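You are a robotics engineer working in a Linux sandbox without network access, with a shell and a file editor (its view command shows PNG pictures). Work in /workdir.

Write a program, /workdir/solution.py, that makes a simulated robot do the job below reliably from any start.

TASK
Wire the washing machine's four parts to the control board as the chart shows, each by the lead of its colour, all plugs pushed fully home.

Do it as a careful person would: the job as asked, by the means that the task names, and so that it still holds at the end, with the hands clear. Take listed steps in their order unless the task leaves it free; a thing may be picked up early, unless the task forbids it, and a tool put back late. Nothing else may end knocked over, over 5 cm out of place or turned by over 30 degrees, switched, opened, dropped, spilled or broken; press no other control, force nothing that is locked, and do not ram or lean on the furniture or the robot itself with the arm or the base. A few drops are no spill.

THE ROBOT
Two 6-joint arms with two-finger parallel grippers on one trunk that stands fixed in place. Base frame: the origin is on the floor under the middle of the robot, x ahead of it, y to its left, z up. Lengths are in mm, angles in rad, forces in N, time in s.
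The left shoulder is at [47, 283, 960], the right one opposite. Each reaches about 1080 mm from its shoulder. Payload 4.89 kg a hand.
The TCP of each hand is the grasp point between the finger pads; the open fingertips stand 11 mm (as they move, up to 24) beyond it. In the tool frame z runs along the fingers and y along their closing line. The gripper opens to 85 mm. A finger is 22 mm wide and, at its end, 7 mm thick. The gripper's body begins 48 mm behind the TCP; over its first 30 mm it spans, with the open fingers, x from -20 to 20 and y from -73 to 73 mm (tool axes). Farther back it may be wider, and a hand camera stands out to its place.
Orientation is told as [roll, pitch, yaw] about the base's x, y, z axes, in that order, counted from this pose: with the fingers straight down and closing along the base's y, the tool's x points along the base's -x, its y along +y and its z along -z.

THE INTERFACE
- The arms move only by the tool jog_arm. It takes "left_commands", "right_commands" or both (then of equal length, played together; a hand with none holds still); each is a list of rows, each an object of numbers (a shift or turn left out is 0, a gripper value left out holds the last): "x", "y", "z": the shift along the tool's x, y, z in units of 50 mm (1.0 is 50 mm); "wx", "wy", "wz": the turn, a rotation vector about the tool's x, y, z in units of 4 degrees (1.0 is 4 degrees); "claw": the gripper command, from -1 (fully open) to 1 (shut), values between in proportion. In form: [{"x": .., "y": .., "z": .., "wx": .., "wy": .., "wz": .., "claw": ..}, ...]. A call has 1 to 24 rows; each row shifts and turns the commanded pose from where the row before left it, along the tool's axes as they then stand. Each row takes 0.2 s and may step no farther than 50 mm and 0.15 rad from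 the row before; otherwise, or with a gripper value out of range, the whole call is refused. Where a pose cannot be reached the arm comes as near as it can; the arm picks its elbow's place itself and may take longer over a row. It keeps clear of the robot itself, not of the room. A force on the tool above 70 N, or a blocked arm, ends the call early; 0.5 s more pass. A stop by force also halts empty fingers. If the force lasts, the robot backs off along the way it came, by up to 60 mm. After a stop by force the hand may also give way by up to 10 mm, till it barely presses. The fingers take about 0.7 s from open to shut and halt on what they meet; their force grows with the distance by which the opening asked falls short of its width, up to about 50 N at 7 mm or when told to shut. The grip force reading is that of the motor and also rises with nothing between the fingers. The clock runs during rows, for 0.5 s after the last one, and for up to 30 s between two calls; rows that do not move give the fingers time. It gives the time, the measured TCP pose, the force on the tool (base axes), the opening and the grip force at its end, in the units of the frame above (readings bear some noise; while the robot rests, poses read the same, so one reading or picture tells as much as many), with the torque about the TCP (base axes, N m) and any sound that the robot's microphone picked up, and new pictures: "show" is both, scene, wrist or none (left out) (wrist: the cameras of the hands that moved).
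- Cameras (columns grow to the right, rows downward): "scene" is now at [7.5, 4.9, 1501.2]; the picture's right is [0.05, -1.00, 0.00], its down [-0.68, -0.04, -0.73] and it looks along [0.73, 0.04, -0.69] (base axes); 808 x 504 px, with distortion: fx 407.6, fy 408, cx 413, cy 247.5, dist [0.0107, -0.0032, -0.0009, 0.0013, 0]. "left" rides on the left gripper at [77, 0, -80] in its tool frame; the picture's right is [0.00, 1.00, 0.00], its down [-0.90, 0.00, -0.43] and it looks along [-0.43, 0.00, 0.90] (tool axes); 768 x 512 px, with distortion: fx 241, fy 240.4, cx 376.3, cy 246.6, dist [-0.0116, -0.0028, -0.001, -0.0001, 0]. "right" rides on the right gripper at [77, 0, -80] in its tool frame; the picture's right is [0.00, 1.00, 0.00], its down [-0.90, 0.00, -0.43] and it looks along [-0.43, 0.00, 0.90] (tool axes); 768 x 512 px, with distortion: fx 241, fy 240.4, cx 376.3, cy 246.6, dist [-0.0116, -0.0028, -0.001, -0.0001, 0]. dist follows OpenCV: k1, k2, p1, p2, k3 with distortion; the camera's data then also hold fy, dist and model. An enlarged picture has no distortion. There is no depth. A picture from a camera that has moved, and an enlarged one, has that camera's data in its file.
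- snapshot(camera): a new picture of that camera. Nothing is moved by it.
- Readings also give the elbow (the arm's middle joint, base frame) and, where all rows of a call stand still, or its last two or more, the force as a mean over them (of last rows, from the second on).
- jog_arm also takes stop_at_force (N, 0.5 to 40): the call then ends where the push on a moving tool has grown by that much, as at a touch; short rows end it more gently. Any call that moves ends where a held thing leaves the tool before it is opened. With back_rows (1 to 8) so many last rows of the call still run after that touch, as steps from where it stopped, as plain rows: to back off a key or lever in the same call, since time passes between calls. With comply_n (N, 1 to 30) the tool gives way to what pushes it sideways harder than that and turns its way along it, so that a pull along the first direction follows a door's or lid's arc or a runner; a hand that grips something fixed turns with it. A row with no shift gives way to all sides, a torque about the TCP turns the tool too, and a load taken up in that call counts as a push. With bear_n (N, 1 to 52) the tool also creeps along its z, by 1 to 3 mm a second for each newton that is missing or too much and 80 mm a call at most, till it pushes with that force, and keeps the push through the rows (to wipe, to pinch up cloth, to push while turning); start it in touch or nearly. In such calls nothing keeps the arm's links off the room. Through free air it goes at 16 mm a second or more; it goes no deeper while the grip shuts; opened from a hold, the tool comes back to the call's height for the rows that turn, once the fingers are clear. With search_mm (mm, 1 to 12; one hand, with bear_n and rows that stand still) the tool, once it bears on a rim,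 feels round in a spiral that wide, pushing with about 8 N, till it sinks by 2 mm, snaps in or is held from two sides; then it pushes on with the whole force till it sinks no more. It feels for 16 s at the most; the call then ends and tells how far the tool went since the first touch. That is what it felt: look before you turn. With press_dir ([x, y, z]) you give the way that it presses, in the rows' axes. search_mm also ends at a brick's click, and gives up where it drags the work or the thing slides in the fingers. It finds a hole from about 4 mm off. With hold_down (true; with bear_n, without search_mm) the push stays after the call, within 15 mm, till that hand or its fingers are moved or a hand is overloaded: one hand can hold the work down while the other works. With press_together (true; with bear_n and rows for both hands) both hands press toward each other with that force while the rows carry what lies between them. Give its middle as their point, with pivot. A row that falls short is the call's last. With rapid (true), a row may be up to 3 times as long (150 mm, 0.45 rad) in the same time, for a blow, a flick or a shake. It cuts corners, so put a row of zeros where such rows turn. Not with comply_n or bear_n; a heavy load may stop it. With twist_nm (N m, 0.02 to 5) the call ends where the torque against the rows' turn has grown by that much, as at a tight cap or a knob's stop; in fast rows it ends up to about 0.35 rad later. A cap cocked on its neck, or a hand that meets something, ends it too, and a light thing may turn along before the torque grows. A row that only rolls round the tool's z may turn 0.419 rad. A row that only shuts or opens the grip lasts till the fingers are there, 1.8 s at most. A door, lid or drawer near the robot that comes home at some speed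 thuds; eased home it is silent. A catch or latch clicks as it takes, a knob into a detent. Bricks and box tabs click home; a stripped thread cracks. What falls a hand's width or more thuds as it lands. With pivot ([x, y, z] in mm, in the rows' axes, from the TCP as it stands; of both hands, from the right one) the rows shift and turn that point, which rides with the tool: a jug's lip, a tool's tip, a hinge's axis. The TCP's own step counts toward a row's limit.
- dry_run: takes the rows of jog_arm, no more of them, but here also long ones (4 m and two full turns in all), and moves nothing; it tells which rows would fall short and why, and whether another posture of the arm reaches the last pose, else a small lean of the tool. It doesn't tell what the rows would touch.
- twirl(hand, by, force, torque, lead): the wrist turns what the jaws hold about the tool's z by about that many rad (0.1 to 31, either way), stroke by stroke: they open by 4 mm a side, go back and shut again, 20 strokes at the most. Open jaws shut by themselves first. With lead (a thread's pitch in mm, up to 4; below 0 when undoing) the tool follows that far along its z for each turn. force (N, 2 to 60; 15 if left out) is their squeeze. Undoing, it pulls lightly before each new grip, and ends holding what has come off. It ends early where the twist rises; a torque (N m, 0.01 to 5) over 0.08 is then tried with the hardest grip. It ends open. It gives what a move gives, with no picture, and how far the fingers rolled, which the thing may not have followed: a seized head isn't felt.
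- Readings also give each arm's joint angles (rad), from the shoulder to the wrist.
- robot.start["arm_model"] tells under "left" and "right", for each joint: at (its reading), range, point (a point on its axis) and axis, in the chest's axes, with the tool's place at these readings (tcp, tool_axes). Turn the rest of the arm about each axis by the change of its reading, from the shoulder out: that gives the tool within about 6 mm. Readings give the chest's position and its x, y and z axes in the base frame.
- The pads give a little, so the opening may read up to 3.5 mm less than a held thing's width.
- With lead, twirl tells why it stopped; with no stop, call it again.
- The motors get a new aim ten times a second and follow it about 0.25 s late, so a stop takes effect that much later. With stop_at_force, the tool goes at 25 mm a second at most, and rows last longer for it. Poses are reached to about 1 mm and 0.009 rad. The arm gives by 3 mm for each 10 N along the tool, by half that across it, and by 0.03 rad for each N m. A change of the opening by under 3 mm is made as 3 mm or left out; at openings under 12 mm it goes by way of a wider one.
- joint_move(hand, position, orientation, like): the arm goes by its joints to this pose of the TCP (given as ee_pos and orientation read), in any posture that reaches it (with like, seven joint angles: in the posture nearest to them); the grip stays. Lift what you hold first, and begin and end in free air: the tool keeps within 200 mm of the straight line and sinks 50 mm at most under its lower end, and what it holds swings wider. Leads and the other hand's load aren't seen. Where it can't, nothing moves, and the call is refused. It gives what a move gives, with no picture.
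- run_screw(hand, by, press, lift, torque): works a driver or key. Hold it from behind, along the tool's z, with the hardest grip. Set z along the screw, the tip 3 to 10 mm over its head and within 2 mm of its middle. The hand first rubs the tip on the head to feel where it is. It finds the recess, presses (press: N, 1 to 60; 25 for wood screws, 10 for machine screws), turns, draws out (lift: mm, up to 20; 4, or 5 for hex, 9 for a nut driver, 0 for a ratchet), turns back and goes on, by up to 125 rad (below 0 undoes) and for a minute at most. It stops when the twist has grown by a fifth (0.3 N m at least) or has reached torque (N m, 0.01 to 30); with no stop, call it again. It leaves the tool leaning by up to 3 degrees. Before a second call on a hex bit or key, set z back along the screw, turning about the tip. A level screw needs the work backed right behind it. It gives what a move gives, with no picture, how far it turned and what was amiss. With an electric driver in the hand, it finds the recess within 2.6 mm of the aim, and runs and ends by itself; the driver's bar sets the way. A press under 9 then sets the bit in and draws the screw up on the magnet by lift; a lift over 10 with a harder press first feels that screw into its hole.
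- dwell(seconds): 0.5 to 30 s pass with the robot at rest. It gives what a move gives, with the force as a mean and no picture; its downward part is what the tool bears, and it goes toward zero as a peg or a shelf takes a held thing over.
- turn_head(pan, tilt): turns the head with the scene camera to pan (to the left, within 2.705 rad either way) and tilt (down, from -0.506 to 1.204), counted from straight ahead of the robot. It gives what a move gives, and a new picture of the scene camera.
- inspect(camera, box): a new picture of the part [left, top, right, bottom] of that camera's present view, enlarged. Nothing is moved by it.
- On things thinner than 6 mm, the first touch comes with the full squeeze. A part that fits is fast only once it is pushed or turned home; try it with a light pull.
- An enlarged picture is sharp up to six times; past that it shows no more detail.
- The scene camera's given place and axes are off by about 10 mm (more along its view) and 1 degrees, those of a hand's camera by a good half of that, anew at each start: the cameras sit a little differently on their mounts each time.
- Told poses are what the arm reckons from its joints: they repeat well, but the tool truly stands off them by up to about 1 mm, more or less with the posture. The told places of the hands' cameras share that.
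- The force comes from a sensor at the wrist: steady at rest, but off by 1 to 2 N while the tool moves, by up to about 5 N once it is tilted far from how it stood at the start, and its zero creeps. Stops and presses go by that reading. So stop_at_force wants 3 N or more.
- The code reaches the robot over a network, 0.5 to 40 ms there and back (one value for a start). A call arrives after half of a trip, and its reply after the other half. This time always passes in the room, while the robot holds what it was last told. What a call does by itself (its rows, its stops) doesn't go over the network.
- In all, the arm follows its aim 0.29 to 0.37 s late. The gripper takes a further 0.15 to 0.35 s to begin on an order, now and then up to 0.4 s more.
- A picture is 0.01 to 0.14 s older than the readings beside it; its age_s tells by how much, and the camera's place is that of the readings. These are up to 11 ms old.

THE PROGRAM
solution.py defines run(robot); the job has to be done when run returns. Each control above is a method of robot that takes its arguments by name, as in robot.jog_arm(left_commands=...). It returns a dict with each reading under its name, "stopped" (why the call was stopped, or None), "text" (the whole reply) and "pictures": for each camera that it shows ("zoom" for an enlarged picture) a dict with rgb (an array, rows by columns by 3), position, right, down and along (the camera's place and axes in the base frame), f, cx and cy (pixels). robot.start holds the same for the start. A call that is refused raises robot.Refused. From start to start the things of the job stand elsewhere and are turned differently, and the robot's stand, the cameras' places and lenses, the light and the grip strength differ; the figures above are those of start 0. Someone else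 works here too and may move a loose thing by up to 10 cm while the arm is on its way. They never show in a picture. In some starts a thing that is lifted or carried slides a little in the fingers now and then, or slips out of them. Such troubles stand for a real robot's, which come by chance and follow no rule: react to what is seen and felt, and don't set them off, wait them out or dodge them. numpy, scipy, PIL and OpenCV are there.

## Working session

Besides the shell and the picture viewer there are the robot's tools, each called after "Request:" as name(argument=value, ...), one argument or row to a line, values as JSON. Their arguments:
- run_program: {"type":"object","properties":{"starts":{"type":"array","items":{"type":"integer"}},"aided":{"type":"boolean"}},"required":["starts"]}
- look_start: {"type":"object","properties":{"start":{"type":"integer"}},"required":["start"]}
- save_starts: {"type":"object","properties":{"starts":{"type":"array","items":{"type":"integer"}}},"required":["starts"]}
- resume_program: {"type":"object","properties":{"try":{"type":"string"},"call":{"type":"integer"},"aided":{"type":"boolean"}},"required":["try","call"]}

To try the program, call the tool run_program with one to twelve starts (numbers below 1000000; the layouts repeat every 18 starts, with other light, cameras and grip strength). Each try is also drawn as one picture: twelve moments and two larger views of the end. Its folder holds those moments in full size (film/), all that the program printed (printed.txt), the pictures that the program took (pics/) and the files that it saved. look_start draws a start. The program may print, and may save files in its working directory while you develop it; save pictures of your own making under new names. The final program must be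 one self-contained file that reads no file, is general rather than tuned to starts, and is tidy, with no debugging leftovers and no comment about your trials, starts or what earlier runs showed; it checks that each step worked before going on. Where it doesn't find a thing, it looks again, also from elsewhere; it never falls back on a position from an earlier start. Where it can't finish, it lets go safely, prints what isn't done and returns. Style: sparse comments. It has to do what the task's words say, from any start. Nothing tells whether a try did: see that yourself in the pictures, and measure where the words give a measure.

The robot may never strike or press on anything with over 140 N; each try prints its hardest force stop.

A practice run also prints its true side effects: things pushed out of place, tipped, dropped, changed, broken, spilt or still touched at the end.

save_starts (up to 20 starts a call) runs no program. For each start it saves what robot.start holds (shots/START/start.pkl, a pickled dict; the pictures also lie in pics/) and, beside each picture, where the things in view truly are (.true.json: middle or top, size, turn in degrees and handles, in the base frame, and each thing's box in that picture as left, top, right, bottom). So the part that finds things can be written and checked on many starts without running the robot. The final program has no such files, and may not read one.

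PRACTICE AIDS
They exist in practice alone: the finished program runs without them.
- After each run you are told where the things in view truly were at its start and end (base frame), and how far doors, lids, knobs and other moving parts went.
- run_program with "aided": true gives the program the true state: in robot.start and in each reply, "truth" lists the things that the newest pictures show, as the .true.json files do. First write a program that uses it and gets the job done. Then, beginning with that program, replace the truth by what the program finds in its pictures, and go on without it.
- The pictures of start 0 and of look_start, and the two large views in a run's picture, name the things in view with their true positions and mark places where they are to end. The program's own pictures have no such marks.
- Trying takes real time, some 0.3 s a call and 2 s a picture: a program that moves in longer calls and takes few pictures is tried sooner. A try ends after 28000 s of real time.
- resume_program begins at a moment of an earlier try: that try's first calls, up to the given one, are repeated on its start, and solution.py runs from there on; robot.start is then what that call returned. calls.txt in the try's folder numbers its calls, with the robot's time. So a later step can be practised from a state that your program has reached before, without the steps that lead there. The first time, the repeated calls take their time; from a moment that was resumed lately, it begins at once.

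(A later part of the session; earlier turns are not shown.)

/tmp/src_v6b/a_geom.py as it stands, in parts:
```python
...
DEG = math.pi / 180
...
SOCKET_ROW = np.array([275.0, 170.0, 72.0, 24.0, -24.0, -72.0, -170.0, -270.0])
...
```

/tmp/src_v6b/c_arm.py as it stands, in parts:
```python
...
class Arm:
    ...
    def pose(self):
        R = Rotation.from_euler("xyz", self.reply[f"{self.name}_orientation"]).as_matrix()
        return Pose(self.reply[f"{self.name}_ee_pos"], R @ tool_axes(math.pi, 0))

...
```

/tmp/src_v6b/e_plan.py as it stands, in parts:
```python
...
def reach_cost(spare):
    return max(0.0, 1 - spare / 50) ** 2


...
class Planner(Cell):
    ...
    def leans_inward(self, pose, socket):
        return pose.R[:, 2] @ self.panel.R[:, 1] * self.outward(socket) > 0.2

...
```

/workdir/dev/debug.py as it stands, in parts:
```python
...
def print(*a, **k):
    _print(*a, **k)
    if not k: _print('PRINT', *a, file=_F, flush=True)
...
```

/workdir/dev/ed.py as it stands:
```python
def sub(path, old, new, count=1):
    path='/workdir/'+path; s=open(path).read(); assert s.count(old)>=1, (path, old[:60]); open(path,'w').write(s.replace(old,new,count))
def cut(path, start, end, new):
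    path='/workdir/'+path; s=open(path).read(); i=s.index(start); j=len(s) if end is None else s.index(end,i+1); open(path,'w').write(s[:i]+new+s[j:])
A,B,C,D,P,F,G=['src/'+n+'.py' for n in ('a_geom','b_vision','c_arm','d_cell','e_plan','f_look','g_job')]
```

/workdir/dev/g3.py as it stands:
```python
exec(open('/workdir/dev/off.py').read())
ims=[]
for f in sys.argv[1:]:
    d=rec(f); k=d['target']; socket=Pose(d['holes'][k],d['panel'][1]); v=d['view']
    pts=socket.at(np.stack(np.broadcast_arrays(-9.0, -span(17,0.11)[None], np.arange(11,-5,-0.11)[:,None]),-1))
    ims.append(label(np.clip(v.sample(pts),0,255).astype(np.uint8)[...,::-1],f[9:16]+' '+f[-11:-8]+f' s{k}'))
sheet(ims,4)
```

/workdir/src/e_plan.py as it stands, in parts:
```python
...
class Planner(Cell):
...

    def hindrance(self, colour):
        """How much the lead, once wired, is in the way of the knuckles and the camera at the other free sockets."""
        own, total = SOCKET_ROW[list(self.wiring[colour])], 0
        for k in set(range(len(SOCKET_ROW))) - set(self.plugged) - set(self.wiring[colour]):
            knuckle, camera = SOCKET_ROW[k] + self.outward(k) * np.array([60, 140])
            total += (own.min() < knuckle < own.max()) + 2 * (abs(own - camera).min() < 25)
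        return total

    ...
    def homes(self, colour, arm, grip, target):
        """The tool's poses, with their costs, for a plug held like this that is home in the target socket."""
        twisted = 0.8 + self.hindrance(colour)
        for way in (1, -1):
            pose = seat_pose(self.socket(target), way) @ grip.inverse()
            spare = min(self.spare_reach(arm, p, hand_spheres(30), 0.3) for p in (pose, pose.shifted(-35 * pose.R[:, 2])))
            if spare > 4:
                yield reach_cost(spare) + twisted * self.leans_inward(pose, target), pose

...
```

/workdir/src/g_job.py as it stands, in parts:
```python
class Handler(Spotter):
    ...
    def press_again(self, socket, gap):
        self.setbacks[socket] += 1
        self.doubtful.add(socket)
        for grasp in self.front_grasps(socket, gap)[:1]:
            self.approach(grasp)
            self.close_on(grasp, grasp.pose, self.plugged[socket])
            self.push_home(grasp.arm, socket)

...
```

Request:
run_program(
  starts=[46,48,49,50,52,53,21,25,27,31,54,55],
)

```text
start 46: the program ran to its end; ended at 1020 s after 398 calls; force stops 0; side effects: none; picture: runs/031_start46/film.png
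truly, at the start (base frame, mm): red lead middle [787.0, -205.0, 743.0]; red plug middle [774.0, -29.0, 747.0], turned 4.0 degrees; red plug middle [800.0, -381.0, 747.0], turned -176.0 degrees; blue lead middle [727.0, 236.0, 743.0]; blue plug middle [757.0, 409.0, 747.0], turned -10.0 degrees; blue plug middle [696.0, 62.0, 747.0], turned 170.0 degrees; yellow lead middle [731.0, -276.0, 743.0]; yellow plug middle [724.0, -100.0, 747.0], turned 3.0 degrees; yellow plug middle [739.0, -452.0, 747.0], turned -177.0 degrees; green lead middle [823.0, 213.0, 743.0]; green plug middle [836.0, 390.0, 747.0], turned -3.0 degrees; green plug middle [817.0, 37.0, 747.0], turned 177.0 degrees
truly, at the end (base frame, mm): red lead middle [908.0, 142.0, 854.0]; red plug middle [890.0, 265.0, 796.0], turned 0.0 degrees; red plug middle [890.0, 14.0, 796.0], turned 180.0 degrees; blue lead middle [898.0, 70.0, 878.0]; blue plug middle [890.0, 160.0, 796.0], turned 0.0 degrees; blue plug middle [890.0, -34.0, 796.0], turned -180.0 degrees; yellow lead middle [875.0, -64.0, 865.0]; yellow plug middle [890.0, 62.0, 796.0], turned 0.0 degrees; yellow plug middle [890.0, -180.0, 796.0], turned -180.0 degrees; green lead middle [913.0, -163.0, 856.0]; green plug middle [890.0, -82.0, 796.0], turned 180.0 degrees; green plug middle [890.0, -280.0, 796.0], turned 180.0 degrees
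the blue plug hasn't found its socket
all four leads are wired

start 48: the program ran to its end; ended at 843 s after 323 calls; force stops 0; side effects: none; picture: runs/031_start48/film.png
truly, at the start (base frame, mm): red lead middle [757.0, -273.0, 743.0]; red plug middle [766.0, -97.0, 747.0], turned -3.0 degrees; red plug middle [749.0, -449.0, 747.0], turned 177.0 degrees; blue lead middle [659.0, 228.0, 743.0]; blue plug middle [673.0, 404.0, 747.0], turned -5.0 degrees; blue plug middle [644.0, 52.0, 747.0], turned 175.0 degrees; yellow lead middle [733.0, -209.0, 743.0]; yellow plug middle [756.0, -34.0, 747.0], turned -7.0 degrees; yellow plug middle [710.0, -384.0, 747.0], turned 173.0 degrees; green lead middle [717.0, 132.0, 743.0]; green plug middle [724.0, 308.0, 747.0], turned -2.0 degrees; green plug middle [709.0, -45.0, 747.0], turned 178.0 degrees
truly, at the end (base frame, mm): red lead middle [836.0, 141.0, 861.0]; red plug middle [840.0, 265.0, 796.0], turned 0.0 degrees; red plug middle [840.0, 14.0, 796.0], turned 180.0 degrees; blue lead middle [886.0, 74.0, 840.0]; blue plug middle [840.0, 160.0, 796.0], turned 0.0 degrees; blue plug middle [840.0, -34.0, 796.0], turned 180.0 degrees; yellow lead middle [822.0, -64.0, 838.0]; yellow plug middle [840.0, 62.0, 796.0], turned 0.0 degrees; yellow plug middle [840.0, -180.0, 796.0], turned 180.0 degrees; green lead middle [864.0, -163.0, 852.0]; green plug middle [840.0, -82.0, 796.0], turned 180.0 degrees; green plug middle [840.0, -280.0, 796.0], turned 180.0 degrees
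all four leads are wired

start 49: the program ran to its end; ended at 849 s after 322 calls; force stops 0; side effects: none; picture: runs/031_start49/film.png
truly, at the start (base frame, mm): red lead middle [753.0, -234.0, 743.0]; red plug middle [751.0, -57.0, 747.0], turned 1.0 degrees; red plug middle [755.0, -410.0, 747.0], turned -179.0 degrees; blue lead middle [671.0, 241.0, 743.0]; blue plug middle [660.0, 417.0, 747.0], turned 3.0 degrees; blue plug middle [681.0, 64.0, 747.0], turned -177.0 degrees; yellow lead middle [664.0, -210.0, 743.0]; yellow plug middle [676.0, -34.0, 747.0], turned -4.0 degrees; yellow plug middle [652.0, -386.0, 747.0], turned 176.0 degrees; green lead middle [754.0, 214.0, 743.0]; green plug middle [762.0, 391.0, 747.0], turned -3.0 degrees; green plug middle [745.0, 38.0, 747.0], turned 177.0 degrees
truly, at the end (base frame, mm): red lead middle [852.0, 142.0, 861.0]; red plug middle [840.0, 265.0, 796.0], turned 0.0 degrees; red plug middle [840.0, 14.0, 796.0], turned 180.0 degrees; blue lead middle [885.0, 71.0, 823.0]; blue plug middle [840.0, 160.0, 796.0], turned 0.0 degrees; blue plug middle [839.0, -35.0, 796.0], turned 180.0 degrees; yellow lead middle [836.0, -63.0, 867.0]; yellow plug middle [840.0, 61.0, 796.0], turned 0.0 degrees; yellow plug middle [840.0, -180.0, 796.0], turned 180.0 degrees; green lead middle [847.0, -190.0, 877.0]; green plug middle [840.0, -82.0, 796.0], turned 0.0 degrees; green plug middle [840.0, -280.0, 796.0], turned 180.0 degrees
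all four leads are wired

start 50: the program ran to its end; ended at 970 s after 373 calls; force stops 0; side effects: none; picture: runs/031_start50/film.png
truly, at the start (base frame, mm): red lead middle [758.0, -339.0, 743.0]; red plug middle [736.0, -164.0, 747.0], turned 7.0 degrees; red plug middle [781.0, -514.0, 747.0], turned -173.0 degrees; blue lead middle [795.0, 260.0, 748.0]; blue plug middle [831.0, 432.0, 747.0], turned -12.0 degrees; blue plug middle [759.0, 87.0, 747.0], turned 168.0 degrees; yellow lead middle [685.0, -330.0, 743.0]; yellow plug middle [675.0, -154.0, 747.0], turned 3.0 degrees; yellow plug middle [695.0, -506.0, 747.0], turned -177.0 degrees; green lead middle [690.0, 103.0, 743.0]; green plug middle [702.0, 279.0, 747.0], turned -4.0 degrees; green plug middle [677.0, -73.0, 747.0], turned 176.0 degrees
truly, at the end (base frame, mm): red lead middle [855.0, 92.0, 857.0]; red plug middle [840.0, 214.0, 796.0], turned 0.0 degrees; red plug middle [840.0, -36.0, 796.0], turned 180.0 degrees; blue lead middle [848.0, 22.0, 877.0]; blue plug middle [840.0, 110.0, 796.0], turned -1.0 degrees; blue plug middle [840.0, -84.0, 796.0], turned 180.0 degrees; yellow lead middle [824.0, -116.0, 864.0]; yellow plug middle [840.0, 11.0, 796.0], turned 0.0 degrees; yellow plug middle [840.0, -230.0, 796.0], turned 180.0 degrees; green lead middle [856.0, -222.0, 873.0]; green plug middle [840.0, -132.0, 796.0], turned 0.0 degrees; green plug middle [840.0, -330.0, 796.0], turned 180.0 degrees
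the plug has slipped out of the fingers
all four leads are wired

start 52: the program ran to its end; ended at 811 s after 312 calls; force stops 0; side effects: none; picture: runs/031_start52/film.png
truly, at the start (base frame, mm): red lead middle [755.0, -151.0, 743.0]; red plug middle [721.0, 23.0, 747.0], turned 11.0 degrees; red plug middle [788.0, -324.0, 747.0], turned -169.0 degrees; blue lead middle [771.0, 389.0, 743.0]; blue plug middle [782.0, 565.0, 747.0], turned -4.0 degrees; blue plug middle [760.0, 213.0, 747.0], turned 176.0 degrees; yellow lead middle [694.0, -65.0, 743.0]; yellow plug middle [705.0, 111.0, 747.0], turned -4.0 degrees; yellow plug middle [686.0, -241.0, 747.0], turned 177.0 degrees; green lead middle [687.0, 222.0, 743.0]; green plug middle [717.0, 395.0, 747.0], turned -10.0 degrees; green plug middle [655.0, 48.0, 747.0], turned 170.0 degrees
truly, at the end (base frame, mm): red lead middle [840.0, 238.0, 863.0]; red plug middle [840.0, 365.0, 796.0], turned 0.0 degrees; red plug middle [840.0, 114.0, 796.0], turned -180.0 degrees; blue lead middle [880.0, 174.0, 853.0]; blue plug middle [840.0, 260.0, 796.0], turned 0.0 degrees; blue plug middle [840.0, 66.0, 796.0], turned 180.0 degrees; yellow lead middle [848.0, 43.0, 865.0]; yellow plug middle [840.0, 162.0, 796.0], turned 0.0 degrees; yellow plug middle [840.0, -80.0, 796.0], turned -180.0 degrees; green lead middle [877.0, -74.0, 845.0]; green plug middle [840.0, 18.0, 796.0], turned 0.0 degrees; green plug middle [840.0, -180.0, 796.0], turned 180.0 degrees
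all four leads are wired

start 53: the program ran to its end; ended at 1110 s after 432 calls; force stops 0; side effects: none; picture: runs/031_start53/film.png
truly, at the start (base frame, mm): red lead middle [762.0, -283.0, 743.0]; red plug middle [764.0, -106.0, 747.0], turned -1.0 degrees; red plug middle [760.0, -459.0, 747.0], turned 179.0 degrees; blue lead middle [647.0, 208.0, 743.0]; blue plug middle [656.0, 384.0, 747.0], turned -3.0 degrees; blue plug middle [638.0, 31.0, 747.0], turned 177.0 degrees; yellow lead middle [738.0, -222.0, 743.0]; yellow plug middle [750.0, -46.0, 747.0], turned -4.0 degrees; yellow plug middle [726.0, -398.0, 747.0], turned 176.0 degrees; green lead middle [700.0, 189.0, 743.0]; green plug middle [719.0, 364.0, 747.0], turned -6.0 degrees; green plug middle [681.0, 14.0, 747.0], turned 174.0 degrees
truly, at the end (base frame, mm): red lead middle [839.0, 141.0, 862.0]; red plug middle [840.0, 265.0, 796.0], turned 0.0 degrees; red plug middle [840.0, 14.0, 796.0], turned 180.0 degrees; blue lead middle [852.0, 61.0, 830.0]; blue plug middle [840.0, 160.0, 796.0], turned 1.0 degrees; blue plug middle [839.0, -34.0, 796.0], turned -180.0 degrees; yellow lead middle [847.0, -59.0, 867.0]; yellow plug middle [840.0, 62.0, 796.0], turned 0.0 degrees; yellow plug middle [840.0, -180.0, 796.0], turned -180.0 degrees; green lead middle [844.0, -190.0, 877.0]; green plug middle [840.0, -82.0, 796.0], turned 0.0 degrees; green plug middle [840.0, -280.0, 796.0], turned -180.0 degrees
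the blue plug hasn't found its socket
the plug has slipped out of the fingers
all four leads are wired

start 21: the program ran to its end; ended at 1120 s after 424 calls; force stops 0; side effects: none; picture: runs/031_start21/film.png
truly, at the start (base frame, mm): red lead middle [742.0, -142.0, 743.0]; red plug middle [692.0, 27.0, 747.0], turned 13.0 degrees; red plug middle [771.0, -317.0, 747.0], turned -167.0 degrees; blue lead middle [738.0, 295.0, 743.0]; blue plug middle [748.0, 471.0, 747.0], turned -3.0 degrees; blue plug middle [728.0, 119.0, 747.0], turned 177.0 degrees; yellow lead middle [758.0, -254.0, 745.0]; yellow plug middle [723.0, -78.0, 747.0], turned 15.0 degrees; yellow plug middle [813.0, -420.0, 747.0], turned -165.0 degrees; green lead middle [784.0, 241.0, 743.0]; green plug middle [800.0, 416.0, 747.0], turned -5.0 degrees; green plug middle [768.0, 65.0, 747.0], turned 175.0 degrees
truly, at the end (base frame, mm): red lead middle [906.0, 191.0, 860.0]; red plug middle [890.0, 314.0, 796.0], turned -1.0 degrees; red plug middle [890.0, 64.0, 796.0], turned -180.0 degrees; blue lead middle [933.0, 117.0, 810.0]; blue plug middle [890.0, 210.0, 796.0], turned 0.0 degrees; blue plug middle [889.0, 16.0, 796.0], turned 180.0 degrees; yellow lead middle [877.0, -7.0, 863.0]; yellow plug middle [890.0, 112.0, 796.0], turned 0.0 degrees; yellow plug middle [890.0, -130.0, 796.0], turned -180.0 degrees; green lead middle [889.0, -140.0, 878.0]; green plug middle [890.0, -32.0, 796.0], turned 0.0 degrees; green plug middle [890.0, -230.0, 796.0], turned 180.0 degrees
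all four leads are wired

start 25: the program ran to its end; ended at 918 s after 341 calls; force stops 0; side effects: none; picture: runs/031_start25/film.png
truly, at the start (base frame, mm): red lead middle [747.0, -240.0, 743.0]; red plug middle [738.0, -63.0, 747.0], turned 3.0 degrees; red plug middle [757.0, -416.0, 747.0], turned -177.0 degrees; blue lead middle [655.0, 205.0, 743.0]; blue plug middle [658.0, 381.0, 747.0], turned -1.0 degrees; blue plug middle [651.0, 28.0, 747.0], turned 179.0 degrees; yellow lead middle [676.0, -241.0, 743.0]; yellow plug middle [648.0, -66.0, 747.0], turned 9.0 degrees; yellow plug middle [704.0, -415.0, 747.0], turned -171.0 degrees; green lead middle [715.0, 239.0, 743.0]; green plug middle [708.0, 415.0, 747.0], turned 2.0 degrees; green plug middle [721.0, 63.0, 747.0], turned -178.0 degrees
truly, at the end (base frame, mm): red lead middle [851.0, 142.0, 861.0]; red plug middle [840.0, 265.0, 796.0], turned 0.0 degrees; red plug middle [840.0, 14.0, 796.0], turned 180.0 degrees; blue lead middle [884.0, 74.0, 837.0]; blue plug middle [840.0, 160.0, 796.0], turned 0.0 degrees; blue plug middle [839.0, -34.0, 796.0], turned 180.0 degrees; yellow lead middle [836.0, -63.0, 866.0]; yellow plug middle [840.0, 62.0, 796.0], turned 0.0 degrees; yellow plug middle [840.0, -180.0, 796.0], turned -180.0 degrees; green lead middle [850.0, -187.0, 878.0]; green plug middle [840.0, -82.0, 796.0], turned -1.0 degrees; green plug middle [840.0, -280.0, 796.0], turned -180.0 degrees
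all four leads are wired

start 27: the program ran to its end; ended at 934 s after 355 calls; force stops 0; side effects: none; picture: runs/031_start27/film.png
truly, at the start (base frame, mm): red lead middle [754.0, -276.0, 743.0]; red plug middle [745.0, -100.0, 747.0], turned 3.0 degrees; red plug middle [763.0, -452.0, 747.0], turned -177.0 degrees; blue lead middle [640.0, 180.0, 743.0]; blue plug middle [641.0, 356.0, 747.0], turned 0.0 degrees; blue plug middle [640.0, 3.0, 747.0], turned 180.0 degrees; yellow lead middle [680.0, -173.0, 743.0]; yellow plug middle [688.0, 4.0, 747.0], turned -2.0 degrees; yellow plug middle [673.0, -349.0, 747.0], turned 178.0 degrees; green lead middle [766.0, 218.0, 743.0]; green plug middle [817.0, 388.0, 747.0], turned -13.0 degrees; green plug middle [740.0, 44.0, 747.0], turned 167.0 degrees
truly, at the end (base frame, mm): red lead middle [869.0, 144.0, 842.0]; red plug middle [840.0, 265.0, 796.0], turned 0.0 degrees; red plug middle [840.0, 14.0, 796.0], turned 180.0 degrees; blue lead middle [885.0, 73.0, 836.0]; blue plug middle [840.0, 160.0, 796.0], turned 0.0 degrees; blue plug middle [840.0, -34.0, 796.0], turned 180.0 degrees; yellow lead middle [860.0, -59.0, 855.0]; yellow plug middle [840.0, 62.0, 796.0], turned 0.0 degrees; yellow plug middle [840.0, -180.0, 796.0], turned 180.0 degrees; green lead middle [816.0, -187.0, 874.0]; green plug middle [840.0, -82.0, 796.0], turned 0.0 degrees; green plug middle [840.0, -281.0, 796.0], turned 180.0 degrees
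all four leads are wired

start 31: the program ran to its end; ended at 901 s after 344 calls; force stops 0; side effects: none; picture: runs/031_start31/film.png
truly, at the start (base frame, mm): red lead middle [753.0, -234.0, 743.0]; red plug middle [751.0, -57.0, 747.0], turned 1.0 degrees; red plug middle [755.0, -410.0, 747.0], turned -179.0 degrees; blue lead middle [671.0, 241.0, 743.0]; blue plug middle [660.0, 417.0, 747.0], turned 3.0 degrees; blue plug middle [681.0, 64.0, 747.0], turned -177.0 degrees; yellow lead middle [664.0, -210.0, 743.0]; yellow plug middle [676.0, -34.0, 747.0], turned -4.0 degrees; yellow plug middle [652.0, -386.0, 747.0], turned 176.0 degrees; green lead middle [754.0, 214.0, 743.0]; green plug middle [762.0, 391.0, 747.0], turned -3.0 degrees; green plug middle [745.0, 38.0, 747.0], turned 177.0 degrees
truly, at the end (base frame, mm): red lead middle [852.0, 141.0, 861.0]; red plug middle [840.0, 265.0, 796.0], turned 0.0 degrees; red plug middle [840.0, 14.0, 796.0], turned 180.0 degrees; blue lead middle [880.0, 74.0, 842.0]; blue plug middle [840.0, 160.0, 796.0], turned 0.0 degrees; blue plug middle [839.0, -34.0, 796.0], turned 180.0 degrees; yellow lead middle [836.0, -64.0, 866.0]; yellow plug middle [840.0, 62.0, 796.0], turned 0.0 degrees; yellow plug middle [840.0, -181.0, 796.0], turned 180.0 degrees; green lead middle [849.0, -191.0, 876.0]; green plug middle [840.0, -82.0, 796.0], turned 0.0 degrees; green plug middle [840.0, -281.0, 796.0], turned 180.0 degrees
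the plug has slipped out of the fingers
all four leads are wired

start 54: the program ran to its end; ended at 868 s after 334 calls; force stops 0; side effects: none; picture: runs/031_start54/film.png
truly, at the start (base frame, mm): red lead middle [753.0, -239.0, 743.0]; red plug middle [736.0, -63.0, 747.0], turned 6.0 degrees; red plug middle [771.0, -414.0, 747.0], turned -174.0 degrees; blue lead middle [753.0, 346.0, 744.0]; blue plug middle [758.0, 524.0, 747.0], turned 1.0 degrees; blue plug middle [767.0, 171.0, 747.0], turned -179.0 degrees; yellow lead middle [660.0, -119.0, 743.0]; yellow plug middle [640.0, 57.0, 747.0], turned 6.0 degrees; yellow plug middle [679.0, -294.0, 747.0], turned -174.0 degrees; green lead middle [724.0, 189.0, 743.0]; green plug middle [764.0, 361.0, 747.0], turned -13.0 degrees; green plug middle [684.0, 17.0, 747.0], turned 167.0 degrees
truly, at the end (base frame, mm): red lead middle [837.0, 191.0, 862.0]; red plug middle [840.0, 315.0, 796.0], turned 0.0 degrees; red plug middle [840.0, 64.0, 796.0], turned -179.0 degrees; blue lead middle [877.0, 119.0, 860.0]; blue plug middle [840.0, 210.0, 796.0], turned 0.0 degrees; blue plug middle [840.0, 16.0, 796.0], turned 180.0 degrees; yellow lead middle [834.0, -14.0, 861.0]; yellow plug middle [840.0, 112.0, 796.0], turned 0.0 degrees; yellow plug middle [840.0, -130.0, 796.0], turned 180.0 degrees; green lead middle [880.0, -123.0, 838.0]; green plug middle [840.0, -32.0, 796.0], turned 0.0 degrees; green plug middle [840.0, -230.0, 796.0], turned 180.0 degrees
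all four leads are wired

start 55: the program ran to its end; ended at 944 s after 356 calls; force stops 0; side effects: none; picture: runs/031_start55/film.png
truly, at the start (base frame, mm): red lead middle [824.0, -335.0, 743.0]; red plug middle [804.0, -160.0, 747.0], turned 7.0 degrees; red plug middle [844.0, -510.0, 747.0], turned -173.0 degrees; blue lead middle [704.0, 118.0, 743.0]; blue plug middle [692.0, 293.0, 747.0], turned 4.0 degrees; blue plug middle [715.0, -59.0, 747.0], turned -176.0 degrees; yellow lead middle [749.0, -405.0, 743.0]; yellow plug middle [705.0, -234.0, 747.0], turned 14.0 degrees; yellow plug middle [793.0, -576.0, 747.0], turned -166.0 degrees; green lead middle [823.0, 169.0, 743.0]; green plug middle [843.0, 345.0, 747.0], turned -5.0 degrees; green plug middle [811.0, -6.0, 747.0], turned 175.0 degrees
truly, at the end (base frame, mm): red lead middle [902.0, 42.0, 861.0]; red plug middle [890.0, 165.0, 796.0], turned 0.0 degrees; red plug middle [890.0, -86.0, 796.0], turned 180.0 degrees; blue lead middle [932.0, -42.0, 854.0]; blue plug middle [890.0, 60.0, 796.0], turned 0.0 degrees; blue plug middle [890.0, -134.0, 796.0], turned 180.0 degrees; yellow lead middle [885.0, -161.0, 867.0]; yellow plug middle [890.0, -38.0, 796.0], turned 0.0 degrees; yellow plug middle [890.0, -280.0, 796.0], turned 180.0 degrees; green lead middle [890.0, -291.0, 877.0]; green plug middle [890.0, -182.0, 796.0], turned 0.0 degrees; green plug middle [890.0, -380.0, 796.0], turned 180.0 degrees
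all four leads are wired
```

```bash
cd /workdir; cp -r src /tmp/src_v7; python3 dev/sum.py runs/031* | sed -E 's/ la0\.[0-9]+//; s/ o1[78]\.[0-9]//; s/, /,/g' | grep -E "^==|!!|STOP|AGAIN|BACK|UNPLUG|HOIST|tip" | cut -c1-330
```

```text
== runs/031_start21 PRINT all four leads are wired
@95 b (-129,-82,8|-84,-0,0)0.73 5.4 r46w18 4 tip4 mg0.86 e-7 b30 <snap>
@122 b (-120,241,8|116,-0,0)0.71 4.4 l52w18 1 mg0.88 STOP@140 e-5 b30 <snap>
@169 r (-133,-63,8|-82,0,1)0.76 3.3 r40w18 3[-1.6,-0.3] mg0.87 STOP@188 b20 STOP@189(it sank and bears again,or is held from) e-9 b30 b38 <snap> STOP@194 STOP@195
@249 g (-137,24,8|85,-0,-1)0.71 3.5 l52w18 5 tip7 mg0.75 STOP@268 b20 STOP@269(it sank and bears again,or is held from) e-7 b30 b38 b36 <snap> BACK [-0.3 -1.2 25.4] open 7.6
@332 y (-122,-98,8|-79,-0,-0)0.75 5.4 r58w18 6 tip6 mg0.83 e-7 b30 <snap>
@360 y (-146,86,8|127,-0,-0)0.76 3.1 l36fw18 2 mg0.69 STOP@379 e-7 b30 <snap> g0:0.37,0.15 g1:0.64,0.20 g2:1.76,0.20 g3:0.98,0.20 g4:1.16,0.25 g5:0.54,0.00 g6:0.27,0.00 g7:-0.01,0.10 o15.1 b30 b38 b36 b52 BACK [-0.2  0.2 24.8] open 8.3 AGAIN g2:0.79,0.10 !! all four leads are wired
== runs/031_start25 PRINT all four leads are wired
@191 g (-113,22,8|91,0,-1)0.66 3.6 l40w18 5 mg0.85 e-7 b30 <snap> STOP@214 STOP@215 STOP@216
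@221 g (-80,-334,9|-106,-3,-180)0.70 1.7 r52w18 7 mg0.87 STOP@239 b20 <snap> STOP@240(it sank and bears again,or is held from) e-13 b30
@298 y (-125,-183,8|-124,0,-0)0.73 0.5 r46w18 6 mg0.86 e-7 b30 <snap> g0:-0.05,0.20 g1:-0.03,0.30 g2:-0.14,0.20 g3:-0.36,0.20 g4:0.25,0.00 g5:-0.29,0.00 g6:-0.07,0.05 g7:-0.08,0.25 !! all four leads are wired
== runs/031_start27 PRINT all four leads are wired
@246 g (-126,23,8|89,-0,-1)0.63 3.4 l36fw18 5 mg0.80 STOP@264 e-5 b30 <snap> STOP@268 STOP@269 STOP@270 STOP@271 STOP@272 g0:0.59,0.05 g1:0.02,0.10 g2:0.06,0.00 g3:0.27,0.05 g4:6.36,0.00 g5:0.09,0.00 g6:-0.50,0.00 o15.1 b30 b38 b36 b52 BACK [ 1.8 -0.4 24.1] open 8.4 AGAIN g4:0.34,0.15
@312 g (-150,-318,9|-129,0,-0)0.69 0.1 r58w18 7 mg0.85 e-7 b30 <snap> g0:0.64,0.15 g1:-0.21,0.15 g2:0.21,0.00 g3:-0.05,0.05 g4:0.39,0.00 g5:0.50,0.00 g6:0.07,0.05 g7:-0.01,0.00 !! all four leads are wired
== runs/031_start31 PRINT all four leads are wired
@116 r (-111,-24,8|-88,-0,1)0.74 2.5 r46w18 3 mg0.91 e-8 b30 <snap> STOP@139 STOP@140
@194 g (-117,-17,8|87,0,-1)0.71 3.9 l40w18 5 mg0.85 e-7 b30 <snap> STOP@218 STOP@219 STOP@220 STOP@221
@282 y (-149,-170,8|-131,-1,-0)0.74 0.5 r46w18 6 STOP@295(the held thing left the tool; the comman) !! the plug has slipped out of the fingers
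@299 y (-111,-179,8|-118,-0,-0)0.73 0.6 r52w18 6 mg0.83 STOP@317 b20 STOP@318(it sank and bears again,or is held from) e-11 b30 b38 <snap> g0:0.18,0.25 g1:0.60,0.30 g2:-0.04,0.15 g3:0.50,0.25 g4:0.21,0.30 g5:0.08,0.25 g6:0.36,0.35 g7:0.63,0.00 !! all four leads are wired
== runs/031_start46 PRINT all four leads are wired
@182 b (-124,238,8|117,0,-0)0.72 3.6 l46w18 1 tip10 mg0.73 e7False[-95.4,5.3] tip10 mg0.73 e7False[-95.4,5.3] PUTBACK !! the blue plug hasn't found its socket
@355 y (-140,-172,8|-128,-0,-0)0.77 1.0 r40w18 6 mg0.87 STOP@373 e-7 b30 <snap> g0:0.16,0.05 g1:-0.03,0.25 g2:-0.06,0.00 g3:0.00,0.00 g4:0.06,0.15 g5:0.15,0.00 g6:0.05,0.05 g7:0.10,0.00 !! all four leads are wired
== runs/031_start48 PRINT all four leads are wired
@94 g (-130,-31,8|-92,0,1)0.66 6.1 r46w18 7 mg0.82 STOP@113 b20 STOP@114(it sank and bears again,or is held from) e-8True[0.2,2.1] b30 b38 b36 <snap> BACK [ 0.8  1.1 25. ] open 7.9
@281 r (-135,279,7|120,-0,0)0.71 0.1 l58w18 0[0.8,-2.6] mg0.90 e-8 b30 <snap> g0:0.51,0.15 g1:0.70,0.25 g2:0.55,0.25 g3:0.85,0.10 g4:0.05,0.00 g5:0.22,0.00 g6:0.91,0.05 g7:0.57,0.00 !! all four leads are wired
== runs/031_start49 PRINT all four leads are wired
@144 r (-115,290,8|115,-0,0)0.72 1.5 l58w18 0 mg0.90 STOP@162 e-7 b30 <snap>
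@193 g (-118,-16,8|87,0,-1)0.70 3.2 l40w18 5 mg0.86 e-7 b30 <snap> STOP@217 STOP@218
@279 y (-150,-171,8|-132,-1,-0)0.73 0.5 r46w18 6 mg0.79 e-7 b30 <snap> g0:0.25,0.25 g1:0.37,0.25 g2:0.52,0.15 g3:0.86,0.10 g4:0.81,0.50 g5:0.46,0.20 g6:0.14,0.05 g7:-0.20,0.05 !! all four leads are wired
== runs/031_start50 PRINT all four leads are wired
@141 r (-135,278,8|120,-0,-0)0.70 3.2 l58w18 0 mg0.71 STOP@159 e-6 b30 <snap>
@168 b (-80,150,8|-102,-0,0)0.73 5.1 l15w18 (-130,-120,8|-100,-0,0) STOP@183
@189 b (-80,222,8|82,0,-0)0.74 2.4 l58w18 1 STOP@203(the held thing left the tool; the comman) !! the plug has slipped out of the fingers
@302 y (-159,121,8|94,0,-0)0.74 0.6 l58w18 2 mg0.75 STOP@321 e-6 b30 <snap>
@330 y (-127,-185,8|-124,0,-0)0.73 0.3 r58w18 6 mg0.85 e-7 b30 <snap> g0:0.61,0.35 g1:0.20,0.25 g2:0.29,0.30 g3:-0.17,0.25 g4:-0.04,0.20 g5:-0.14,0.00 g6:-0.02,0.05 g7:0.12,0.00 !! all four leads are wired
== runs/031_start52 PRINT all four leads are wired
@113 b (-160,-80,8|-97,0,0)0.73 3.5 r40w18 4[-0.3,-2.5] mg0.90 STOP@133 e-6 b30 <snap> STOP@137 STOP@138
@270 r (-129,24,8|-126,0,0)0.73 0.9 l58w18 3 mg0.73 e-6 b30 <snap> g0:-0.31,0.20 g1:-0.30,0.40 g2:-0.35,0.05 g3:-0.17,0.30 g4:-0.21,0.25 g5:0.08,0.00 g6:0.43,0.10 g7:0.52,0.00 !! all four leads are wired
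== runs/031_start53 PRINT all four leads are wired
@38 b (-201,44,8|-93,0,0)0.74 5.4 r40w18 4 mg0.89 e8False[-94.8,-0.0] mg0.89 e8False[-94.8,0.0] PUTBACK !! the blue plug hasn't found its socket
@139 g (-150,-17,8|87,0,-1)0.66 3.4 l40w18 5 mg0.59 STOP@159 b20 STOP@160(it sank and bears again,or is held from) e-9 b30 b38 b36 <snap> BACK [-0.4  0.4 23.7] open 8.1 STOP@170
@300 r (-133,-22,8|-87,0,1)0.70 0.7 r52w18 3 mg0.89 STOP@319 e-7 b30 b38 <snap> STOP@325
@330 r (-134,279,8|122,0,0)0.70 0.1 l58w18 0 STOP@343(the held thing left the tool; the comman) !! the plug has slipped out of the fingers
@347 r (-106,287,7|122,-0,0)0.71 0.3 l52w18 0 mg0.79 e-7 b30 <snap> g0:-0.23,0.00 g1:-0.21,0.25 g2:-0.27,0.20 g3:1.78,0.30 g4:0.27,0.20 g5:-0.30,0.00 g6:-0.28,0.10 g7:0.59,0.50 o15.1 b30 b38 b36 b52 BACK [-0.6 -0.3 22.8] open 8.1 AGAIN o15.1 b30 b38 b36 b52 BACK [ 0.2  0.1 23.3] open 8.4 AGAIN g3:-0.30,0.00 g7:0.51,0.00 !! all f
== runs/031_start54 PRINT all four leads are wired
@133 b (-160,-41,8|-102,0,1)0.72 2.8 r40w18 4 mg0.86 e-6 b30 <snap> STOP@155 STOP@156
@264 r (-127,-62,8|-86,-0,1)0.72 1.2 r52w18 3 mg0.85 STOP@283 e-6 b30 <snap>
@292 r (-147,271,8|122,-0,0)0.73 0.1 l58w18 0 mg0.89 e-8 b30 <snap> g0:-0.16,0.10 g1:0.09,0.30 g2:-0.12,0.30 g3:-0.11,0.10 g4:-0.23,0.20 g5:0.47,0.00 g6:0.30,0.05 g7:0.32,0.05 !! all four leads are wired
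== runs/031_start55 PRINT all four leads are wired
@313 y (-121,-178,8|-120,-1,-0)0.67 0.4 r52w18 6 mg0.78 e-7 b30 <snap> g0:-0.08,0.35 g1:0.12,0.30 g2:-0.29,0.00 g3:-0.16,0.10 g4:0.04,0.00 g5:0.08,0.05 g6:0.30,0.00 g7:0.20,0.00 !! all four leads are wired
```

```bash
cd /workdir && grep -n "look_at_seat" runs/031_start{21,53,27}/trace.txt | grep -E "\(2\)|\(3\)|\(7\)|\(4\)" | cut -c10-90; grep -B3 -A3 "enter  -> False" runs/031_start53/trace.txt | cut -c1-200 | head -12
```

```text
start21/trace.txt:141:[392 1034s] look_at_seat (2) -> (1.76, 0.20)
start21/trace.txt:143:[394 1038s] look_at_seat (3) -> (0.98, 0.20)
start21/trace.txt:145:[396 1042s] look_at_seat (4) -> (1.16, 0.25)
start21/trace.txt:151:[403 1063s] look_at_seat (7) -> (-0.01, 0.10)
start21/trace.txt:161:[423 1113s] look_at_seat (2) -> (0.79, 0.10)
start53/trace.txt:139:[377 964s] look_at_seat (2) -> (-0.27, 0.20)
start53/trace.txt:141:[379 968s] look_at_seat (3) -> (1.78, 0.30)
start53/trace.txt:143:[382 979s] look_at_seat (4) -> (0.27, 0.20)
start53/trace.txt:149:[388 992s] look_at_seat (7) -> (0.59, 0.50)
start53/trace.txt:167:[428 1094s] look_at_seat (3) -> (-0.30, 0.00)
start53/trace.txt:169:[431 1105s] look_at_seat (7) -> (0.51, 0.00)
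start27/trace.txt:97:[281 744s] look_at_seat (2) -> (0.06, 0.00)
start27/trace.txt:99:[283 748s] look_at_seat (3) -> (0.27, 0.05)
start27/trace.txt:101:[286 760s] look_at_seat (4) -> (6.36, 0.00)
start27/trace.txt:115:[309 813s] look_at_seat (4) -> (0.34, 0.15)
start27/trace.txt:131:[343 899s] look_at_seat (2) -> (0.21, 0.00)
start27/trace.txt:133:[345 904s] look_at_seat (3) -> (-0.05, 0.05)
start27/trace.txt:135:[348 915s] look_at_seat (4) -> (0.39, 0.00)
start27/trace.txt:141:[354 928s] look_at_seat (7) -> (-0.01, 0.00)
[49 120s] look_again  -> [-1.1  0.1  0. ] 0.85 
[52 125s] close_on  -> r40w18 open 18.1 F 36.9 dgrip [ 0.1 -0.   0.3]
[55 137s] measure_grip  -> [ 0.7 -0.  27. ] 50.0 => [ 0.4 -0.3 26.8] 52.7 0.89 open 18.1 
[55 137s] enter  -> False tip [-94.8  -0.    8.4] spare 219
[56 137s] measure_grip  -> [ 0.7 -0.  27. ] 50.0 => [ 0.3 -0.3 26.7] 52.6 0.89 open 18.1 
[56 137s] enter  -> False tip [-94.8   0.    8.5] spare 219
[61 152s] lay_down  -> 
[61 152s] put_back  -> 
PRINT the blue plug hasn't found its socket
```

```bash
cd /workdir && python3 dev/g3.py runs/031_start21/rec_{392,423,394,396}_gap.pkl runs/031_start53/rec_{379,428,388,431}_gap.pkl runs/031_start27/rec_{286,309,348,354}_gap.pkl;python3 -c "
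import cv2;im=cv2.imread('/workdir/v/a.png');cv2.imwrite('/workdir/v/a.png',cv2.resize(im,None,fx=1.3,fy=1.3,interpolation=cv2.INTER_CUBIC))"
```

```text
(no output)
```

View /workdir/v/a.png

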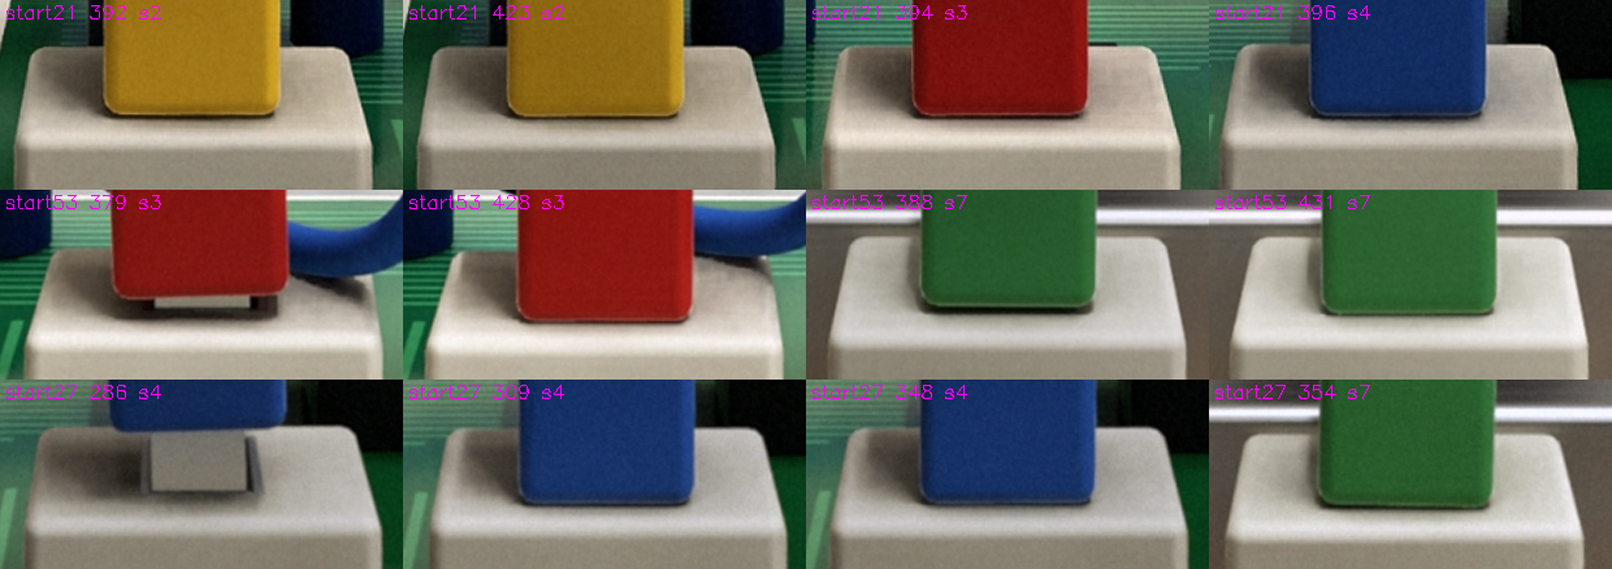

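```bash
cd /workdir && python3 dev/sum.py runs/027* runs/031* runs/026* | python3 -c "
import sys,re,collections
T=collections.defaultdict(list); plugged=set()
out={0:None,1:None,2:3,3:4,4:5,5:4,6:None,7:None}
out[2]=None
for l in sys.stdin:
    if l.startswith('=='): plugged=set(); continue
    m=re.search(r' ([lr])(\d+)(f?)w\d+ (\d)',l)
    if not m or '<snap>' not in l: continue
    k=int(m.group(4)); tail=l.split('<snap>')[-1].split(' g0')[0]
    tail=re.sub(r'STOP@\d+\(.*?\)','',tail)
    n=tail.count('STOP')
    T[k,tuple(sorted(plugged&{2,3,4,5})),m.group(1)+m.group(2)+m.group(3)].append(n); plugged.add(k)
for k in sorted(T): 
    if k[0] in (2,3,4,5) or any(T[k]): print(k,T[k])
"
```

```text
(2, (), 'l58') [0]
(2, (3, 4), 'l46') [0, 0]
(2, (3, 4, 5), 'l36f') [0, 0]
(2, (3, 4, 5), 'l40') [0, 0, 0, 0]
(2, (3, 4, 5), 'l58') [0, 0, 0, 0, 0, 0, 0, 0]
(2, (4,), 'l58') [0]
(2, (4, 5), 'l52') [0, 0]
(2, (4, 5), 'l58') [0, 0, 0, 0]
(3, (), 'r34') [0]
(3, (), 'r46') [0]
(3, (2, 4, 5), 'l58') [0]
(3, (2, 4, 5), 'r40') [1]
(3, (2, 4, 5), 'r46') [1]
(3, (2, 4, 5), 'r52') [0, 0, 1, 0]
(3, (2, 4, 5), 'r58') [0]
(3, (4,), 'r34') [2]
(3, (4,), 'r40') [2, 2]
(3, (4,), 'r46') [2, 0]
(3, (4,), 'r52') [0, 0, 0]
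(3, (4,), 'r58') [0, 0, 0, 0, 0]
(3, (5,), 'r58') [0]
(4, (), 'l58') [0]
(4, (), 'r40') [0, 0, 0, 0, 0, 0, 0]
(4, (), 'r46') [0, 0, 0, 0, 0, 0]
(4, (), 'r52') [0, 0]
(4, (), 'r58') [0, 0]
(4, (2, 5), 'r36f') [2]
(4, (3,), 'r46') [0]
(4, (3, 5), 'r52') [0]
(4, (3, 5), 'r58') [0]
(4, (5,), 'r40') [2, 2]
(4, (5,), 'r58') [0]
(5, (), 'l30f') [0]
(5, (), 'l40') [0]
(5, (), 'r52') [0]
(5, (), 'r64') [0]
(5, (2,), 'l36f') [0]
(5, (2, 3, 4), 'l36f') [5]
(5, (2, 3, 4), 'r58') [0]
(5, (2, 4), 'l36f') [2]
(5, (3,), 'l40') [0]
(5, (3, 4), 'l40') [2, 4, 3, 4, 2]
(5, (3, 4), 'l52') [0, 0]
(5, (3, 4), 'r52') [0]
(5, (3, 4), 'r58') [0]
(5, (3, 4), 'r64') [0, 0, 0]
(5, (4,), 'l40') [1]
(5, (4,), 'r58') [0, 0]
```

```bash
cd /workdir && cat dev/plan0.py dev/p3.py
```

```text
exec(open('/workdir/dev/off.py').read())
for f in ('d_cell','e_plan','f_look','g_job'): exec(open(f'/workdir/src/{f}.py').read())
class FakeRobot:
    def __init__(s,i): s.start=pickle.load(open(f'/workdir/shots/{i}/start.pkl','rb'))
def planner(i,cls=None):
    c=(cls or Wirer)(FakeRobot(i)); d=rec(f'/workdir/dev/cells/{i}.pkl')
    c.panel,c.holes,c.table_edge=Pose(*d['panel']),d['holes'],d['edge']; c.views=d['views']
    c.wiring={'red': (3, 0), 'yellow': (2, 6), 'green': (5, 7), 'blue': (4, 1)}
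    c.park=lambda a:None
    it=itertools.cycle(c.views); c.zoom=lambda *a:next(it)
    return c
def from_run(run,call):
    c=planner(int(run.split('start')[1])%18)
    fs=sorted(glob.glob(f'/workdir/runs/{run}/rec_*_over.pkl'))
    for f in (fs[0],[f for f in fs if int(f.split('_')[-2])<=call][-1]):
        d=rec(f); c.panel,c.holes,c.table_edge,c.plugged=Pose(*d['panel']),d['holes'],d['edge'],d['plugged']; c.views=d['views']
        it=itertools.cycle(c.views); c.zoom=lambda *a:next(it)
        sp=c.look_over_table()
    return c,sp
def pp(c,P): 
    u,v=c.place(P); return f"({u:.0f},{v:.0f},{bearing(c.panel.R.T@P.R[:,0])/DEG:.0f})"
# simulate the plan with the trail model
exec(open('/workdir/dev/plan0.py').read())
def pp(c,P): 
    u,v=c.place(P); return f"({u:.0f},{v:.0f},{bearing(c.panel.R.T@P.R[:,0])/DEG:.0f})"
for i in map(int,sys.argv[1:]):
    c=planner(i); sp=c.look_over_table(); print('\n==',i,c.panel.p[:2].round(),end=' ')
    for step in range(16):
        if len(c.plugged)==8: break
        def seg(a,b): return np.linspace(c.place(a),c.place(b),150)
        for col in COLOURS:
            c.other_plugs[col]=cKDTree([c.place(p@Pose(X*x,np.eye(3))) for k in COLOURS if k!=col for p in sp[k] for x in (0,15)]+[[1e4,1e4]]); c.other_leads[col]=cKDTree(np.vstack([seg(*sp[k]) for k in COLOURS if k!=col and len(sp[k])==2]+[[1e4,1e4]]))
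        t=time.time()
        c.look_over_table=lambda *a:sp; col,plug,tail=c.next_end(); t1=time.time()-t
        m,unc=c.choose_move(col,plug,tail); c.in_hand=None if unc else col
        if m.grasp is None: print('  STUCK',col,pp(c,plug)); break
        c.crossings=[x for x in c.crossings if x.upper!=col]
        end=m.way[-1]@m.grasp.grip
        pts=[c.place(p@m.grasp.grip) for p in m.way]
        if isinstance(m.goal,Pose):
            rest=m.goal@m.grasp.grip; rest=c.lying(c.place(rest),bearing(c.panel.R.T@rest.R[:,0]))
            if tail is not None:
                tr,_=trail(pts,c.place(tail),LEAD_LENGTH)
                if np.linalg.norm(tr[-1]-c.place(tail))>30: tail=c.lying(tr[-1],bearing(tr[-1]-c.place(rest)))
                sp[col]=[rest,tail]
            else: sp[col]=[rest]
            c.setbacks[col,'uncrossed' if unc else 'shifted']+=1
            d=f'{"U" if unc else "S"}{pp(c,rest)}'
        else:
            spin=spin_between(m.grasp.pose.R,m.way[-1].R)/DEG
            if tail is not None:
                tr,_=trail(pts+[np.array([0,SOCKET_ROW[m.goal]])],c.place(tail),LEAD_SPAN)
                sp[col]=[c.sprung(m.goal,bearing(tr[-1]-[0,SOCKET_ROW[m.goal]]))]
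            else: sp[col]=[]
            c.plugged[m.goal]=col; c.prospects.clear()
            d=f'>{m.goal}'+(f' SPIN{spin:.0f}' if abs(spin)>80 else '')
        print(f"{col[0]}{pp(c,plug)} {m.grasp.arm.name[0]}{m.grasp.kind[1]}{'f' if m.grasp.kind[2] else ''} {m.cost:.1f} {d}",end=' | ')
```

```bash
cd /workdir && nproc && (seq 0 17 | xargs -P 6 -I{} sh -c 'python3 dev/p3.py {} > /tmp/before_{}.txt 2>&1'); python3 - <<'E'
exec(open('dev/ed.py').read())
sub(P,'''    def hindrance(self, colour):''','''    def stoop_cost(self, pose, socket):
        """A hand that leans low over the next plug catches that plug's lead on the way out."""
        lean = -pose.R[:, 2] @ self.panel.R[:, 1]
        over_plug = any(0 < (SOCKET_ROW[k] - SOCKET_ROW[socket]) * np.sign(lean) < 60 for k in self.plugged)
        return over_plug * np.clip((abs(lean) - math.sin(39 * DEG)) * 30, 0, 4)

    def hindrance(self, colour):''')
sub(P,"yield reach_cost(spare) + twisted * self.leans_inward(pose, target), pose","yield reach_cost(spare) + twisted * self.leans_inward(pose, target) + self.stoop_cost(pose, target), pose")
sub(G,'''        self.setbacks[socket] += 1
        self.doubtful.add(socket)''','''        self.setbacks[socket] += 1
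        self.doubtful.update(self.plugged)''')
E
(seq 0 17 | xargs -P 6 -I{} sh -c 'python3 dev/p3.py {} > /tmp/after_{}.txt 2>&1'); for i in $(seq 0 17); do for w in before after; do echo -n "$w "; tr -d '\n' < /tmp/${w}_$i.txt | sed -E 's/\([-0-9,]+\)//g; s/\[.*\] //; s/ \| /, /g'; echo; done; done
```

```text
2
Still running in the background as job /tmp/bash_jobs.1000/30a22ccb91fe (pid 7734).
```

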